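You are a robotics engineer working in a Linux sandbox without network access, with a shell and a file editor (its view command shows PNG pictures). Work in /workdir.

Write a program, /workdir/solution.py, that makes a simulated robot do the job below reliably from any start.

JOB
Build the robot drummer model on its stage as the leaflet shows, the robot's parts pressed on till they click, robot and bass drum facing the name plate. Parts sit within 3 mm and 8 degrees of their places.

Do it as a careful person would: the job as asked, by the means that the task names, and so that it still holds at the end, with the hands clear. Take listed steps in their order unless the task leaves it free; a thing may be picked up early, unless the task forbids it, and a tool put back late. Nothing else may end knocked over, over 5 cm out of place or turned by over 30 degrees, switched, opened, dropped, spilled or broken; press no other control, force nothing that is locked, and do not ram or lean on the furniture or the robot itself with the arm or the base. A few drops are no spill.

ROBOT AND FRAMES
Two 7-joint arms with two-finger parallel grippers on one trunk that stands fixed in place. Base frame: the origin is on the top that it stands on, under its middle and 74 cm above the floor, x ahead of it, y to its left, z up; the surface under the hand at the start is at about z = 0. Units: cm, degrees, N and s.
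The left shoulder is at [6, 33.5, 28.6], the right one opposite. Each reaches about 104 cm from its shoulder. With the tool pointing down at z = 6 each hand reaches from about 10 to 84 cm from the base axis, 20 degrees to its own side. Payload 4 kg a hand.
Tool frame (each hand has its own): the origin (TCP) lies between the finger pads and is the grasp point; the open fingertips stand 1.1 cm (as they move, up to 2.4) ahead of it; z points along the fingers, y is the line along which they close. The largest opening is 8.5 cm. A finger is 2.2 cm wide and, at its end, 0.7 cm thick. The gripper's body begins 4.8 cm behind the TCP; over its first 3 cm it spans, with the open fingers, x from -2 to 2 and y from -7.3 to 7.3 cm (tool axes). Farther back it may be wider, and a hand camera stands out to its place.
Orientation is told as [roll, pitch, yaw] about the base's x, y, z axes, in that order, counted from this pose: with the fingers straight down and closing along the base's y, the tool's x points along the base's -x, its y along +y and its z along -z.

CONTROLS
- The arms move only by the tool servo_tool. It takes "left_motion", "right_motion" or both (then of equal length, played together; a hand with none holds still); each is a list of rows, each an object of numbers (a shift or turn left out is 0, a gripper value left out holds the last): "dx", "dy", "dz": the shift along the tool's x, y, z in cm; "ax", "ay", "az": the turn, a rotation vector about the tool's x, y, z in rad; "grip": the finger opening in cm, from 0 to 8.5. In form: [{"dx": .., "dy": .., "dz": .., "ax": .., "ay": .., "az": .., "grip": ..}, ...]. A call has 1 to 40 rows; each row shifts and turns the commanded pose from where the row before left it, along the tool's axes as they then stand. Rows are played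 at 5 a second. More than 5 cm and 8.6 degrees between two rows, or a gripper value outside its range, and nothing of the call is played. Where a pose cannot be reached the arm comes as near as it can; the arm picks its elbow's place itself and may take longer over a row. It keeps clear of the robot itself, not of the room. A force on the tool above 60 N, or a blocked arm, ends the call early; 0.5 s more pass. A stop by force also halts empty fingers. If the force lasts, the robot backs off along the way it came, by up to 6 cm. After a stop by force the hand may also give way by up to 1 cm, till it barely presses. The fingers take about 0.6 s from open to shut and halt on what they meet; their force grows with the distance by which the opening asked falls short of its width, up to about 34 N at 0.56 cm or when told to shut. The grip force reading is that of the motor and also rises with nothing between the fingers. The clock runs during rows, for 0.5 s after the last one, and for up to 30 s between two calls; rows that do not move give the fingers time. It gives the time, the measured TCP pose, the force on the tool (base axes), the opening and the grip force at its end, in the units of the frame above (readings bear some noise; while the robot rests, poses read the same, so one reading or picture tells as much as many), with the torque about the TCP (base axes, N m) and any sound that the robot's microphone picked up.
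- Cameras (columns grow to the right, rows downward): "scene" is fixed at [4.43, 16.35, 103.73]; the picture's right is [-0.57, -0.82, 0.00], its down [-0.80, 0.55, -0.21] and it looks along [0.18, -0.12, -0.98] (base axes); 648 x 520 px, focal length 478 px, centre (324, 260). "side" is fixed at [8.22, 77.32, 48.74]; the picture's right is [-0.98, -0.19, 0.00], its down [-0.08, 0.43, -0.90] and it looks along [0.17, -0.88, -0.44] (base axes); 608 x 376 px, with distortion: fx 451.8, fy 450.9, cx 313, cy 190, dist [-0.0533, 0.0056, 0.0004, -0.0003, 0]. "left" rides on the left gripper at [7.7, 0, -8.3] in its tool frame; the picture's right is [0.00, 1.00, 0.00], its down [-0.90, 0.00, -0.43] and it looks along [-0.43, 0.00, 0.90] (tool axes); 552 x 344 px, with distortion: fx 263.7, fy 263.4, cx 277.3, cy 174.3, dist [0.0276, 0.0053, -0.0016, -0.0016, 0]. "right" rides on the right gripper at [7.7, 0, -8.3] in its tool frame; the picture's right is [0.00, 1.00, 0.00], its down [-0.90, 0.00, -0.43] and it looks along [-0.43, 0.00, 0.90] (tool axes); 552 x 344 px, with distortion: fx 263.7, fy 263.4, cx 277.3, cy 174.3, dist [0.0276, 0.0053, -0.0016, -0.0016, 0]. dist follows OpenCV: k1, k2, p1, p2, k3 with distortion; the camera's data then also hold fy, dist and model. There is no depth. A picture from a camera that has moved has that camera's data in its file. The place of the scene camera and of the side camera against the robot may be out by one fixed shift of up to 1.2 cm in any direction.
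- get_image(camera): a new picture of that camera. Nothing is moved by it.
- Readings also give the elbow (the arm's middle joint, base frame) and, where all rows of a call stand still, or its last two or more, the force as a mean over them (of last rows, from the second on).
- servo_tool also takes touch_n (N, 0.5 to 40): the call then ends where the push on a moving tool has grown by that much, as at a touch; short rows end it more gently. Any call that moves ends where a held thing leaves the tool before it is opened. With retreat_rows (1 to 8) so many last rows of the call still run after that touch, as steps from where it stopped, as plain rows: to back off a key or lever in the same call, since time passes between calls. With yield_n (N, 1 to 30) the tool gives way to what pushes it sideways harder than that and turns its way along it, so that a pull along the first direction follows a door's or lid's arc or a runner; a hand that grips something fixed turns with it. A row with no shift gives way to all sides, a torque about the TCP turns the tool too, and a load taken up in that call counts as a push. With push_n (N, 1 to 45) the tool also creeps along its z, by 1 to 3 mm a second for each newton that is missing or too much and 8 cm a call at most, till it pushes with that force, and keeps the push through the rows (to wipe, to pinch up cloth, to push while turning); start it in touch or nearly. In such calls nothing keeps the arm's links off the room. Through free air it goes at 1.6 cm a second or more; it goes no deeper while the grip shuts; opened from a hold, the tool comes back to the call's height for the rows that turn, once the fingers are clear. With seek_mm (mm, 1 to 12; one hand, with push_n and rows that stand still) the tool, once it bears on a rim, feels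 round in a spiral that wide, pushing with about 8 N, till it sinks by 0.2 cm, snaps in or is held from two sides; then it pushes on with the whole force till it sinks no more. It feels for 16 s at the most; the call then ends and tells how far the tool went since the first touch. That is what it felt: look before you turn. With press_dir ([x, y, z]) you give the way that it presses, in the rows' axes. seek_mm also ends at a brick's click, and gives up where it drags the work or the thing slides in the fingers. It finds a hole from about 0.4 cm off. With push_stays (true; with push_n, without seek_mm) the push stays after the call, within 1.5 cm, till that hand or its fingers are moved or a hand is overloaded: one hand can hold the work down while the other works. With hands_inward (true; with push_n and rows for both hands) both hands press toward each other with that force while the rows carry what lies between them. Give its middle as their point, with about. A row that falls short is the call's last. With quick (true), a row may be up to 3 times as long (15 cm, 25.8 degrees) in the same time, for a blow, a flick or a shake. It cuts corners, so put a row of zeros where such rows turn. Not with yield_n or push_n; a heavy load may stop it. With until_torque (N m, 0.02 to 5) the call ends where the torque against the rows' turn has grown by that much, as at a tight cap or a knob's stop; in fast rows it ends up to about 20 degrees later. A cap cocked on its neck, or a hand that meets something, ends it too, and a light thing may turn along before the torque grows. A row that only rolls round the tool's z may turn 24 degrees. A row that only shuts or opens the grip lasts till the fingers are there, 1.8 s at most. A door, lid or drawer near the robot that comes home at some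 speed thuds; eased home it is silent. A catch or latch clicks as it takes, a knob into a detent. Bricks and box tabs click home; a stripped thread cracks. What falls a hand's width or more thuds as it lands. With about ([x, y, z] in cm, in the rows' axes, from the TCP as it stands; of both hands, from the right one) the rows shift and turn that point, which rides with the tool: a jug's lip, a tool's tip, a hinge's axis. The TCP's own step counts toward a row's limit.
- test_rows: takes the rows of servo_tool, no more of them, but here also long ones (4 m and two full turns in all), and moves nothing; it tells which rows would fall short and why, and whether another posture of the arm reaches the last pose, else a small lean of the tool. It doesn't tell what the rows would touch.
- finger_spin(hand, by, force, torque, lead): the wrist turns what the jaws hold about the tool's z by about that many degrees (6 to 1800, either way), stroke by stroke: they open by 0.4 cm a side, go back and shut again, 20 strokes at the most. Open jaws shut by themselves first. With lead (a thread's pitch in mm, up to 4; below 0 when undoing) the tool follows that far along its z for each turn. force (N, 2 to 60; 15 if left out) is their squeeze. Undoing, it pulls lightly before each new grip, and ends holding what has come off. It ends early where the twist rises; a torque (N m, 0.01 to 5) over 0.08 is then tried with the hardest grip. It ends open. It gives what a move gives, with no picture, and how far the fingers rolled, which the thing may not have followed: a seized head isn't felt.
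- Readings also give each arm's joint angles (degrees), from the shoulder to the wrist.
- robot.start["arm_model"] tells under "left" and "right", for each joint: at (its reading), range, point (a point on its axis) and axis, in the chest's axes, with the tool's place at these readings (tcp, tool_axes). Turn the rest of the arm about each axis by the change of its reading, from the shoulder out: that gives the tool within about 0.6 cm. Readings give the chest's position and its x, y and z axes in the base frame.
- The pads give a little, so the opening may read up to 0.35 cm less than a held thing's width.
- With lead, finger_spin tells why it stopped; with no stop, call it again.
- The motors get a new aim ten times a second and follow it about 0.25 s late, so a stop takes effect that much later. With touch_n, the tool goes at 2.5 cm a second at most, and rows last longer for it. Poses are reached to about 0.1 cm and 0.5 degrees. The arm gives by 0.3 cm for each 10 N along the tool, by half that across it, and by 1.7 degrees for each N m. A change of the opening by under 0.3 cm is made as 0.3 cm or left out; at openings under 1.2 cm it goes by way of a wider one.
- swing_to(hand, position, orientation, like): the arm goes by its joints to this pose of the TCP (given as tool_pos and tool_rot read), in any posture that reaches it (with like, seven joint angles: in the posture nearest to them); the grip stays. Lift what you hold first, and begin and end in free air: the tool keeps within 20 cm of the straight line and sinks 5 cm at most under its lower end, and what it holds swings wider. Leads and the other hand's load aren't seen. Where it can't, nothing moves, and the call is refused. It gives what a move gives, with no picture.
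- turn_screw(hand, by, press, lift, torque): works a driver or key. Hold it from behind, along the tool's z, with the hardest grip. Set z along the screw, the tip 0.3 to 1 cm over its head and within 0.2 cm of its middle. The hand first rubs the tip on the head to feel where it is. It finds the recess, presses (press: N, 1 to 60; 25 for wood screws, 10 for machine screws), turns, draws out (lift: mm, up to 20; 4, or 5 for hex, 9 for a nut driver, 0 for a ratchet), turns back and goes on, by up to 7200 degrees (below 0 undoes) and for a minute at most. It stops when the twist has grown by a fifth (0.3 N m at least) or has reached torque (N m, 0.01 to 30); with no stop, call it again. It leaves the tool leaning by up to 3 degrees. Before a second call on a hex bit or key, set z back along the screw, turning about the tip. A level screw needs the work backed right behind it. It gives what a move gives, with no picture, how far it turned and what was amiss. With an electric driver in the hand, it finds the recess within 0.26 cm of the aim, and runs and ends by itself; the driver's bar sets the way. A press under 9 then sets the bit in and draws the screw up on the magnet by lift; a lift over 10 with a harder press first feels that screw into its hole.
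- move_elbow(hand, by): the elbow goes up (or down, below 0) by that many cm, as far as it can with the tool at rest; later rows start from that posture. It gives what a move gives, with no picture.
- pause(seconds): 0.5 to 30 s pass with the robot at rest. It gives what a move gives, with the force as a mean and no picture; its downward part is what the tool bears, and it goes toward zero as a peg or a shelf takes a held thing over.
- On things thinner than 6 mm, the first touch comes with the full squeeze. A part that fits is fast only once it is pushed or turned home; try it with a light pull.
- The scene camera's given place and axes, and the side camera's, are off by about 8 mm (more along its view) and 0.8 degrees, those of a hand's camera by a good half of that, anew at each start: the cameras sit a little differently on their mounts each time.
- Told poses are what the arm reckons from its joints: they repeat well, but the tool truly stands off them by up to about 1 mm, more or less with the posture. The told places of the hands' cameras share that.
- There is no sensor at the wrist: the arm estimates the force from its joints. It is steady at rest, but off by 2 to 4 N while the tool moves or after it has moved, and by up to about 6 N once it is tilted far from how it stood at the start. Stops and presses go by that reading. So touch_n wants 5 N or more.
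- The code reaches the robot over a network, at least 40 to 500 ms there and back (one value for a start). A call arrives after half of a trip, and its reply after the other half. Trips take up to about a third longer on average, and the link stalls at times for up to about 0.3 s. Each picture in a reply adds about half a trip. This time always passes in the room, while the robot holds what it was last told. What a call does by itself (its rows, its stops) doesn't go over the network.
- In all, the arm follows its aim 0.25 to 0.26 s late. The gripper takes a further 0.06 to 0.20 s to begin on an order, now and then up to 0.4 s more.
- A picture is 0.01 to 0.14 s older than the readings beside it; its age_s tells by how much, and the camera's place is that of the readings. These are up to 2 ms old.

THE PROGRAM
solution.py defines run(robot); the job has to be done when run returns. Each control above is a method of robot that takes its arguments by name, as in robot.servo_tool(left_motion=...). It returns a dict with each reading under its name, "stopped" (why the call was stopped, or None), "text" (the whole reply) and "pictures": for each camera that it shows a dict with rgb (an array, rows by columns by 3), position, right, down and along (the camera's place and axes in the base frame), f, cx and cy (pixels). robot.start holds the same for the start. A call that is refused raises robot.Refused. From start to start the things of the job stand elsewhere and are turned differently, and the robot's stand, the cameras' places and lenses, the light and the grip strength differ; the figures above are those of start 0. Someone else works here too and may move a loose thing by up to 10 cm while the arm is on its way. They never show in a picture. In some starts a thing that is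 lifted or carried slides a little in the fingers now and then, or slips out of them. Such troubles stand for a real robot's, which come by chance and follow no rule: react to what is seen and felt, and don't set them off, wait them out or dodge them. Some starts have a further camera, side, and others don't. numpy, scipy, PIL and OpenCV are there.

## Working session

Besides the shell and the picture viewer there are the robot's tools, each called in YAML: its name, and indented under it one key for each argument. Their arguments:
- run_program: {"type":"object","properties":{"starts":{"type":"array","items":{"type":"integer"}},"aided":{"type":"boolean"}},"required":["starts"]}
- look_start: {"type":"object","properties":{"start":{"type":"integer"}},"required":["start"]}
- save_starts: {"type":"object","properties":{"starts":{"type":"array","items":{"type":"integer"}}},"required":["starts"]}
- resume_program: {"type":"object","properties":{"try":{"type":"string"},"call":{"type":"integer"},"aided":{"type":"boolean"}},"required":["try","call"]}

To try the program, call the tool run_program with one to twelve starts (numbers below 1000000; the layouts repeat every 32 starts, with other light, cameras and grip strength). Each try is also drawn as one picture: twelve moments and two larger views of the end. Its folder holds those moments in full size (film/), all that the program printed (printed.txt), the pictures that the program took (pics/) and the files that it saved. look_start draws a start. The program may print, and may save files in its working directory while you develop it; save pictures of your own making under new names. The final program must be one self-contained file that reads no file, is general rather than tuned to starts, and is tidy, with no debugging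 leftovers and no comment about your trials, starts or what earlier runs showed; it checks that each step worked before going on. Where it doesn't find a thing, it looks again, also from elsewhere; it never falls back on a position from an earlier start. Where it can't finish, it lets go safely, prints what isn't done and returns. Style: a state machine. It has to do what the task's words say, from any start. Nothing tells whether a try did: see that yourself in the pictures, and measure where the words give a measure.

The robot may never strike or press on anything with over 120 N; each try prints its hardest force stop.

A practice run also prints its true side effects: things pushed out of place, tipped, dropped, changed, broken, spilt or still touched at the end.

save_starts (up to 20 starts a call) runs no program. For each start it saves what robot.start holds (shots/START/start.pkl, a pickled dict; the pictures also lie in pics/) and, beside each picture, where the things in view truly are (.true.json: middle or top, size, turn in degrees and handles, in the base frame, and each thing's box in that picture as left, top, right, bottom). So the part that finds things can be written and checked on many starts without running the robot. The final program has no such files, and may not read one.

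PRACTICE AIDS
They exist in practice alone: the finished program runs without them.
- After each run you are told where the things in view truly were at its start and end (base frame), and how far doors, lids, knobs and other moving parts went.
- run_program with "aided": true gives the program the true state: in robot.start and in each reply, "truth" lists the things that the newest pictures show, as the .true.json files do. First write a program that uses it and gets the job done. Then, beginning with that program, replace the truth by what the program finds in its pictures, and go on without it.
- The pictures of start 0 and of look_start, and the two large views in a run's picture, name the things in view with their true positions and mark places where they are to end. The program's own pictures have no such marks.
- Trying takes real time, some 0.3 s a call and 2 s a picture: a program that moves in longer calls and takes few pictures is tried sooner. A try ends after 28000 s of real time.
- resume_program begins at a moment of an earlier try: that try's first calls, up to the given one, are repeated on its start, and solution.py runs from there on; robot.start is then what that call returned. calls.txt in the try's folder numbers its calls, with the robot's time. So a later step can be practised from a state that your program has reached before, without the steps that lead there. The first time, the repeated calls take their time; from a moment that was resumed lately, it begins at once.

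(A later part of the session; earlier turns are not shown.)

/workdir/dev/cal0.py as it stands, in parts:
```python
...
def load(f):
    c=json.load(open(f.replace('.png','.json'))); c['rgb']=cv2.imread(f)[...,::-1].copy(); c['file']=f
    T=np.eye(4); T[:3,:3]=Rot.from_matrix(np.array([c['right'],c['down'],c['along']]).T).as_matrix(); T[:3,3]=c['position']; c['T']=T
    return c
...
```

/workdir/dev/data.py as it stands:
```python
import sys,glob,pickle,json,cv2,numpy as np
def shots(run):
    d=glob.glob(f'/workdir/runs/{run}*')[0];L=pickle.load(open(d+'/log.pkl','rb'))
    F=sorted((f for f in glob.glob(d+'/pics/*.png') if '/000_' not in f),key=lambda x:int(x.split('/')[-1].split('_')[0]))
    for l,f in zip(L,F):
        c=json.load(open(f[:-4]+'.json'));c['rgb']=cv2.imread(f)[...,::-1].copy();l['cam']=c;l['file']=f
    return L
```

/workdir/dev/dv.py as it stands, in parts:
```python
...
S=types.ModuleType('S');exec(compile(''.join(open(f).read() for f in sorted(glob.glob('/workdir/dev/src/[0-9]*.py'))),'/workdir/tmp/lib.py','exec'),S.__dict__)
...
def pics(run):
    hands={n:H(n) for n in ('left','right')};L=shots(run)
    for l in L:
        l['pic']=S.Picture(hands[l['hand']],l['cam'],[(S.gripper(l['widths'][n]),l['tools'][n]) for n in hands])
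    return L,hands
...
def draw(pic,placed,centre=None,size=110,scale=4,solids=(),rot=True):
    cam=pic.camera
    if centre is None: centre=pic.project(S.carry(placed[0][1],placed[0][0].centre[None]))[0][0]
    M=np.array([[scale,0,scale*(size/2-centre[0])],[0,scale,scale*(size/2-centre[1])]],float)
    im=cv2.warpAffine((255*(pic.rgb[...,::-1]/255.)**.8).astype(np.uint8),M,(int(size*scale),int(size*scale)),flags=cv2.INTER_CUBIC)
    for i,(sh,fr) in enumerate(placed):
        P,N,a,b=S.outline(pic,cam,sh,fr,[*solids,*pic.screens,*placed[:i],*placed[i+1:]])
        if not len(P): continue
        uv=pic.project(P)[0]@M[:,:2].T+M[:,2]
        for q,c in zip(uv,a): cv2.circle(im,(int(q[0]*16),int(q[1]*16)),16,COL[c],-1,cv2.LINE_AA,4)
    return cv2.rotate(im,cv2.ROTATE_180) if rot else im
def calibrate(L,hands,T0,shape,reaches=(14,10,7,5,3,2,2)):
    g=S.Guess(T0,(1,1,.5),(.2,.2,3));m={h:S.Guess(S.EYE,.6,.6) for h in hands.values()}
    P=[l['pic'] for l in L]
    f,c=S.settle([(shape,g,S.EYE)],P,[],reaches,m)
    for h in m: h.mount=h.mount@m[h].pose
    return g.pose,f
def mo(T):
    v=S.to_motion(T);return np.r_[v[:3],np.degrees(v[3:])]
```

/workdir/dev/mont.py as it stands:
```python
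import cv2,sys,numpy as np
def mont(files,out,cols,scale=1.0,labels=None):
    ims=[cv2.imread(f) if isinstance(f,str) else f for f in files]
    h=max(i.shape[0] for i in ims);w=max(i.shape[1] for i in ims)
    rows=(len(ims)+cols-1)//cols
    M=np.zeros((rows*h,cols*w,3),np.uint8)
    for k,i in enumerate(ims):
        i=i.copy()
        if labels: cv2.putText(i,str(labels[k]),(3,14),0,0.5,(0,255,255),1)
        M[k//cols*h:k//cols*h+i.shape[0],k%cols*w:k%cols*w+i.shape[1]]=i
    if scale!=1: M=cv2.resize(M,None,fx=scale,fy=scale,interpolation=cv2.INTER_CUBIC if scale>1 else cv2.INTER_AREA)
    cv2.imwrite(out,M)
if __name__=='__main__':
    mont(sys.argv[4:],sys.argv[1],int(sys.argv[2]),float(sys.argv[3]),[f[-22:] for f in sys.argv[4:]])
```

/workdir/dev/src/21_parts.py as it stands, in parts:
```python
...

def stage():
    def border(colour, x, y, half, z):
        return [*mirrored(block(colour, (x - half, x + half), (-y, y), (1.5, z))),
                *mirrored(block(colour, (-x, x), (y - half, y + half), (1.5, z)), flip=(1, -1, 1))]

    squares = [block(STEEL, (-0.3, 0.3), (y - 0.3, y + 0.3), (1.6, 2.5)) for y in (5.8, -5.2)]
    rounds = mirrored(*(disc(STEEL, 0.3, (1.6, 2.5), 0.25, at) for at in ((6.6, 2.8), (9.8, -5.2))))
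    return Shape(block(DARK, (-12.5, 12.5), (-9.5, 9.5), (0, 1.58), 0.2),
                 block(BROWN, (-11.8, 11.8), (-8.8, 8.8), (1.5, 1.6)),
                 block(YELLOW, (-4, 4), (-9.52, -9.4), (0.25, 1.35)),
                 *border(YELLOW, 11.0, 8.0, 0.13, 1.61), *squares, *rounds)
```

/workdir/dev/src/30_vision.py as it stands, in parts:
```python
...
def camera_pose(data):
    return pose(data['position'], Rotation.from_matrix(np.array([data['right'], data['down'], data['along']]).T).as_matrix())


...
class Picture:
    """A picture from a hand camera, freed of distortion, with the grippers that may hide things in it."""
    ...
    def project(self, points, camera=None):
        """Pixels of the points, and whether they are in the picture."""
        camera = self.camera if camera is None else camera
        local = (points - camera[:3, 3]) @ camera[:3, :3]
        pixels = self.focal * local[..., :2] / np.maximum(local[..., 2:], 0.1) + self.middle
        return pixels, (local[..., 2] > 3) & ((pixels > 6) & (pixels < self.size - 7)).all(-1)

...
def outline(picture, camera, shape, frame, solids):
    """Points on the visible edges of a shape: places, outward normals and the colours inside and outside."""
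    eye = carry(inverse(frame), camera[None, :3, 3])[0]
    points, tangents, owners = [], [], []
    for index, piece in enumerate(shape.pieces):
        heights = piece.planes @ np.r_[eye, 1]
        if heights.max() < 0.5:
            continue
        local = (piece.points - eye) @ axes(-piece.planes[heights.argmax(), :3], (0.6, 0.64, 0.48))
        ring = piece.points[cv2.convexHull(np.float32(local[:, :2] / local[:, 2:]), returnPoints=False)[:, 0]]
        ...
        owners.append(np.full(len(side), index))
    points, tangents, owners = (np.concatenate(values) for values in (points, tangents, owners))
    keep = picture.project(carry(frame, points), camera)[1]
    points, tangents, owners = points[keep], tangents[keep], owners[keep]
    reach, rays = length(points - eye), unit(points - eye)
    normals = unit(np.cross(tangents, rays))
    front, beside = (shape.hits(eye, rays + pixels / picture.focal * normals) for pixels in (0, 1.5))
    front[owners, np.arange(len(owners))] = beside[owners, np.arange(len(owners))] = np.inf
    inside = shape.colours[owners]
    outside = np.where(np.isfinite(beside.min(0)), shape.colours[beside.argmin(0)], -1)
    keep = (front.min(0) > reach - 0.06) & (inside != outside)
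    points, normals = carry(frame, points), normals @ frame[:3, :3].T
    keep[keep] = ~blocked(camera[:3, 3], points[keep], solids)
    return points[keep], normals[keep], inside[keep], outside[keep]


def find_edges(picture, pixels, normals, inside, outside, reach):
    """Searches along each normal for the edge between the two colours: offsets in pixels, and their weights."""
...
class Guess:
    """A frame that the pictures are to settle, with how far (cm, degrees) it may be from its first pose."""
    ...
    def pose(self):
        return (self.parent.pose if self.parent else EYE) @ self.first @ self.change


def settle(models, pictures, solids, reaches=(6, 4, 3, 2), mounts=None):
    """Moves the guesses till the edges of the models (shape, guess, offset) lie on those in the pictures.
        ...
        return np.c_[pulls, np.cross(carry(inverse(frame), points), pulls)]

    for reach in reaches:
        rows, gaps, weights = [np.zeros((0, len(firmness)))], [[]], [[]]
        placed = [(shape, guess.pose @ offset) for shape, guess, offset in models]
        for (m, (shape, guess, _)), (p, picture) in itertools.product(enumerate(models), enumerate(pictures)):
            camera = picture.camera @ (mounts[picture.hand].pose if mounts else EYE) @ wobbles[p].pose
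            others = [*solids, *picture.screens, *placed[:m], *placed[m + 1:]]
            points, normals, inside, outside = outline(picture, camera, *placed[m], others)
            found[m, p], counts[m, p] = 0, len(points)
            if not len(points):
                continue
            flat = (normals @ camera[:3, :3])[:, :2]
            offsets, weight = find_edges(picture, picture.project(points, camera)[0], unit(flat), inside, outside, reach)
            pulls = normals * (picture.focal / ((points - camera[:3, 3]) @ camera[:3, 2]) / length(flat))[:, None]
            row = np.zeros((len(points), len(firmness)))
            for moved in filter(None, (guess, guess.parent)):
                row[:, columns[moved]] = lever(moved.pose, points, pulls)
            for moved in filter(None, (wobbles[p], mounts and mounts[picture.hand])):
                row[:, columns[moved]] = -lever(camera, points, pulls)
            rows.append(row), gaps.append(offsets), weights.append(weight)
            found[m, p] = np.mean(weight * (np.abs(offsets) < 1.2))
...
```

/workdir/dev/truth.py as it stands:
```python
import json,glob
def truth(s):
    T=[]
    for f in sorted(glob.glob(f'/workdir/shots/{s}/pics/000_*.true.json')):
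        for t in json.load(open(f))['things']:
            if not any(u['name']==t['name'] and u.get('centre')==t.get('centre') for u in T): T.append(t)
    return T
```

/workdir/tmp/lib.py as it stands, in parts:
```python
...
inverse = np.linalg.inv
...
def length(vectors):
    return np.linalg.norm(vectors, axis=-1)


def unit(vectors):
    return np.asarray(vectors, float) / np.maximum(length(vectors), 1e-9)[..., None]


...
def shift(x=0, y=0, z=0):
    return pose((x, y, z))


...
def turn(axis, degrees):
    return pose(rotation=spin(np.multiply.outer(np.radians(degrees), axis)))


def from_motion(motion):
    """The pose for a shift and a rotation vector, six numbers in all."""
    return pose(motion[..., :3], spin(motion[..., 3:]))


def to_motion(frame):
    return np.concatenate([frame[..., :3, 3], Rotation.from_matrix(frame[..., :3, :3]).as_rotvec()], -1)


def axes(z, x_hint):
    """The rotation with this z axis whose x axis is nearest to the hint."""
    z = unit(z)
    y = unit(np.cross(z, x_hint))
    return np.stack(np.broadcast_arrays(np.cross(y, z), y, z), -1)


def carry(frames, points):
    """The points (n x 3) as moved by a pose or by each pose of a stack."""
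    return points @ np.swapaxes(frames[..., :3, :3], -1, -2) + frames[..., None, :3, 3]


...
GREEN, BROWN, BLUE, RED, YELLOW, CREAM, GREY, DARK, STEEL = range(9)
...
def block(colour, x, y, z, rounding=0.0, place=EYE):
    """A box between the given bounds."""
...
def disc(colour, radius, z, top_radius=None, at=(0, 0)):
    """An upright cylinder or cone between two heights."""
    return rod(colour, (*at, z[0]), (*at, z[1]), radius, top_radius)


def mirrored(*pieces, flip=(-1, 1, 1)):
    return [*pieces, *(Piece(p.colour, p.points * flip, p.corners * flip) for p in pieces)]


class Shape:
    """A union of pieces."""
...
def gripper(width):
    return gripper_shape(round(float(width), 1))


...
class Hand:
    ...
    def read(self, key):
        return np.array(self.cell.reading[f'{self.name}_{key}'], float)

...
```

View /workdir/tmp/a.png

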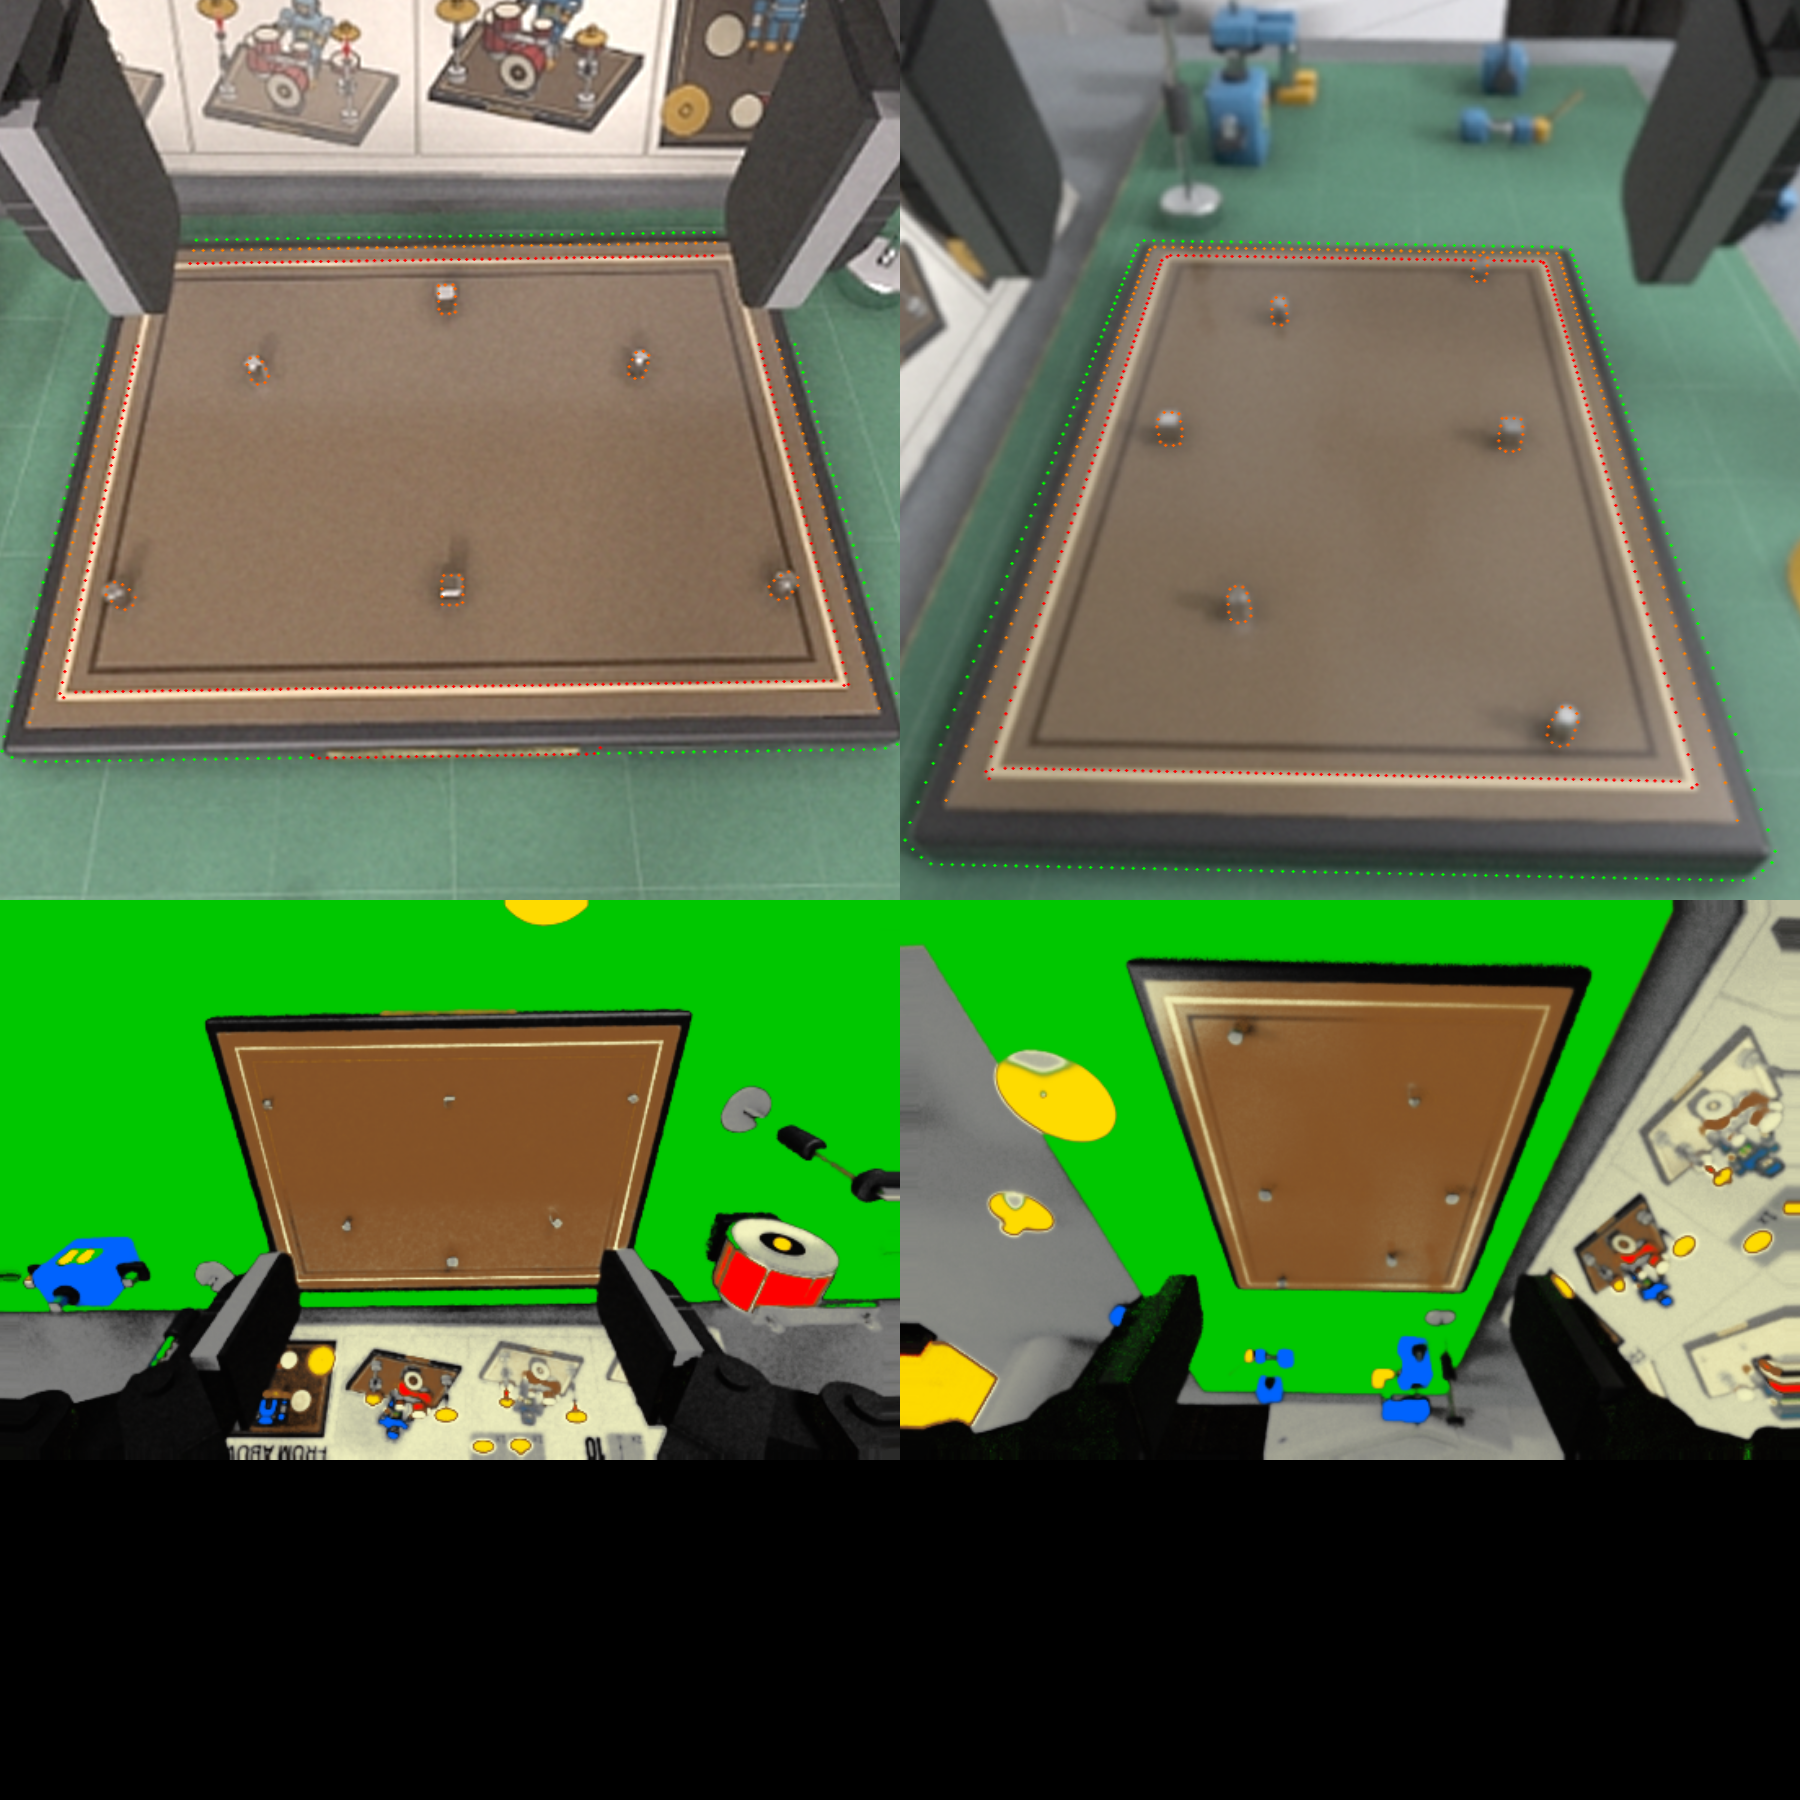

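```bash
cd /workdir; python3 - <<'E'
f='dev/src/30_vision.py';s=open(f).read()
s=s.replace("""    inside = shape.colours[owners]
    outside =""","""    outside =""").replace("(inside != outside)","(shape.colours[owners] != outside)").replace("return points[keep], normals[keep], inside[keep], outside[keep]","return points[keep], normals[keep], owners[keep], outside[keep]")
s=s.replace("places, outward normals and the colours inside and outside.","places, outward normals, their pieces and the colours beside them.")
s=s.replace("points, normals, inside, outside = outline(","points, normals, owners, outside = outline(").replace("offsets, weight = find_edges(picture, picture.project(points, camera)[0], unit(flat), inside, outside, reach)","pixels = picture.project(points, camera)[0]\n            offsets, weight = find_edges(picture, pixels, unit(flat), shape.colours[owners], outside, reach)")
open(f,'w').write(s)
f='dev/dv.py';s=open(f).read()
s=s.replace("for q,c in zip(uv,a)","for q,c in zip(uv,sh.colours[a])").replace("g=S.Guess(T0,(1,1,.5),(.2,.2,3))","g=S.Guess(T0,(1,1,.01),(.02,.02,3))")
s+='''
def oldpics(run,hands):
    import json
    out=[]
    for f in sorted(glob.glob(f'/workdir/runs/{run}*/pics/*.png')):
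        n=f[:-4].split('_')[-1]
        if n not in hands or '/000_' in f: continue
        c=json.load(open(f[:-4]+'.json'));c['rgb']=cv2.imread(f)[...,::-1].copy()
        cam=S.pose((7.7,0,-8.3),S.axes((-.4304,0,.9026),(0,1,0)))
        out.append(dict(pic=S.Picture(hands[n],c,[(S.gripper(8.5),S.camera_pose(c)@S.inverse(cam))]),file=f,n=f.split('/')[-1][:3]))
    return out
def true_pose(t,shape):
    return S.pose(t['centre'])@S.turn(S.Z,t['yaw'])@S.pose(-shape.centre*(1,1,0)-(0,0,t['size'][2]/2))
def fitdims(src,call,groups,rounds=(4,3,2,2,2),sig=.15,fixed=()):
    """groups: (pictures, Guess, solids). src: function source."""
    lits=[];
    for li,line in enumerate(src.split('\\n')):
        for m in re.finditer(r'(?<![\\w.])\\d+\\.\\d+',line): lits.append((li,m.start(),m.end(),float(m.group())))
    keys=sorted({(l[0],l[3]) for l in lits if l[3] not in fixed and '#fix' not in src.split('\\n')[l[0]]});x0=np.array([k[1] for k in keys]);x=x0.copy()
    def text(x,fmt='%.5f'):
        L=src.split('\\n')
        for li,a,b,v in lits[::-1]:
            if (li,v) in keys: L[li]=L[li][:a]+fmt%x[keys.index((li,v))]+L[li][b:]
        return '\\n'.join(L)
    def build(x):
        ns=dict(S.__dict__);exec(text(x),ns);return eval(call,ns)
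    for reach in rounds:
        sh=build(x);D=[(build(x+d),build(x-d)) for d in np.eye(len(x))*.004]
        n=len(x)+6*len(groups);A=[];b=[];W=[]
        for gi,(P,g,sol) in enumerate(groups):
            S.settle([(sh,g,S.EYE)],P,sol,(reach+1,reach))
            for p in P:
                cam=p.camera;pts,nor,own,out=S.outline(p,cam,sh,g.pose,[*sol,*p.screens])
                if not len(pts): continue
                flat=(nor@cam[:3,:3])[:,:2];o,w=S.find_edges(p,p.project(pts)[0],S.unit(flat),sh.colours[own],out,reach)
                pull=nor*(p.focal/((pts-cam[:3,3])@cam[:3,2])/S.length(flat))[:,None]@g.pose[:3,:3];loc=S.carry(S.inverse(g.pose),pts)
                J=np.zeros((len(pts),n));J[:,len(x)+6*gi:len(x)+6*gi+6]=np.c_[pull,np.cross(loc,pull)]
                for k in np.unique(own):
                    m=own==k;V=sh.pieces[k].points;dn=S.length(loc[m][:,None]-V);sup=pull[m]@V.T;sup=(sup-sup.max(1,keepdims=True))/S.length(pull[m])[:,None]
                    ww=np.exp(sup/.01)/(dn+.02);ww/=ww.sum(1,keepdims=True)
                    for j,(a,c) in enumerate(D):
                        dV=(a.pieces[k].points-c.pieces[k].points)/.008
                        if np.abs(dV).max()>1e-3: J[m,j]=((ww@dV)*pull[m]).sum(1)
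                A.append(J);b.append(o);W.append(w)
        A=np.vstack(A);b=np.concatenate(b);W=np.concatenate(W)
        fi=np.r_[np.full(len(x),sig),np.concatenate([g.spread for _,g,_ in groups])]**-2.;c0=np.r_[x-x0,np.concatenate([S.to_motion(g.change) for _,g,_ in groups])];st=np.zeros(n)
        for sc in (reach,reach/2,reach/3,reach/3):
            wt=A.T*W/(1+((b-A@st)/sc)**2);Hs=wt@A+np.diag(fi);st=np.linalg.solve(Hs,wt@b-fi*c0)
        x=x+st[:len(x)]
        for gi,(_,g,_) in enumerate(groups): g.change=g.change@S.from_motion(st[len(x)+6*gi:][:6])
    print(text(x,'%.2f'),'\\n  med res %.2f'%np.median(np.abs(b)))
    return build(x)
def source(name,f='/workdir/dev/src/21_parts.py'):
    s=open(f).read();a=s.index(f'def {name}(');return s[a:s.index('\\n\\n\\n',a)]
'''
open('dev/dv.py','w').write(s)
f='dev/src/21_parts.py';s=open(f).read()
a=s.index('def stage')
s=s[:a]+'''def stage():
    return Shape(block(DARK, (-12.5, 12.5), (-9.5, 9.5), (0, 1.6), 0.2),
                 block(BROWN, (-11.8, 11.8), (-8.8, 8.8), (1.6, 1.602)),
                 block(YELLOW, (-3.6, 3.6), (-9.51, -9.5), (0.3, 1.3)),
                 *mirrored(block(CREAM, (10.85, 11.15), (-8.15, 8.15), (1.602, 1.604))),
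                 *mirrored(block(CREAM, (-11.15, 11.15), (7.85, 8.15), (1.602, 1.604)), flip=(1, -1, 1)),
                 block(STEEL, (-0.3, 0.3), (5.5, 6.1), (1.6, 2.5)),
                 block(STEEL, (-0.3, 0.3), (-5.5, -4.9), (1.6, 2.5)),
                 *mirrored(disc(STEEL, 0.3, (1.6, 2.5), 0.25, (6.6, 2.8)),
                           disc(STEEL, 0.3, (1.6, 2.5), 0.25, (9.8, -5.2))))


'''
open(f,'w').write(s)
E
cat > /tmp/t1.py <<'E'
from dv import *
st=S.stage();T0=S.shift(37.3,-2.5,.9)@S.turn(S.Z,-90);G=[];M={}
for r in ('013_start14','013_start46','013_start78','013_start22'):
    L,hands=pics(r);t=time.time();T,f=calibrate([l for l in L if l['tag']=='stage'],hands,T0,st)
    print(r,mo(S.inverse(T0)@T),mo(hands['left'].mount),mo(hands['right'].mount),f.mean(),time.time()-t)
    G.append(([l['pic'] for l in L if l['tag']=='stage'or (l['tag'].endswith('held') and r[-2:]!='14' and 'robot' in l['tag'] and l['hand']=='right')],S.Guess(T,(.1,.1,.01),.05),[]));M[r]={n:h.mount for n,h in hands.items()}
pickle.dump(M,open('tmp/mounts.pkl','wb'))
fitdims(source('stage'),'stage()',G,(2,2,2),fixed=(1.6,1.602,1.604,9.51))
E
dev/py /tmp/t1.py
```

```text
013_start14 [-0.03 -0.03 -0.   -0.    0.   -0.01] [ 0.1  -0.52  0.87  0.02 -0.07 -0.18] [ 0.47  0.1   0.84  0.63 -0.27  0.03] 0.8496332670950101 2.01286244392395
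013_start46 [-0.03 -0.07  0.    0.    0.01  0.1 ] [ 0.21 -0.52  0.93  0.09 -0.32  0.07] [-0.45  0.09 -0.61  0.48 -0.01 -0.04] 0.8374181360010522 1.8313477039337158
013_start78 [ 0.04 -0.02 -0.    0.   -0.    0.01] [-0.13 -0.62  0.82 -0.15 -0.25 -0.27] [-0.12 -0.34  0.36 -0.41 -0.43  0.43] 0.821043290865858 1.9046881198883057
013_start22 [-0.02 -0.02  0.    0.01 -0.   -0.02] [-0.23 -0.21  0.01  0.14  0.32 -0.54] [ 0.15  0.25 -0.31 -0.26 -0.    0.72] 0.795564309667844 1.7977042198181152
def stage():
    return Shape(block(DARK, (-12.50, 12.50), (-9.51, 9.51), (0, 1.6), 0.48),
                 block(BROWN, (-11.82, 11.82), (-8.81, 8.81), (1.6, 1.602)),
                 block(YELLOW, (-3.56, 3.56), (-9.51, -9.54), (0.21, 1.24)),
                 *mirrored(block(CREAM, (10.89, 11.12), (-8.11, 8.11), (1.602, 1.604))),
                 *mirrored(block(CREAM, (-11.12, 11.12), (7.88, 8.11), (1.602, 1.604)), flip=(1, -1, 1)),
                 block(STEEL, (-0.25, 0.25), (5.53, 6.06), (1.6, 2.53)),
                 block(STEEL, (-0.24, 0.24), (-5.50, -4.94), (1.6, 2.54)),
                 *mirrored(disc(STEEL, 0.24, (1.6, 2.50), 0.21, (6.60, 2.79)),
                           disc(STEEL, 0.21, (1.6, 2.49), 0.22, (9.81, -5.22)))) 
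  med res 0.50
```

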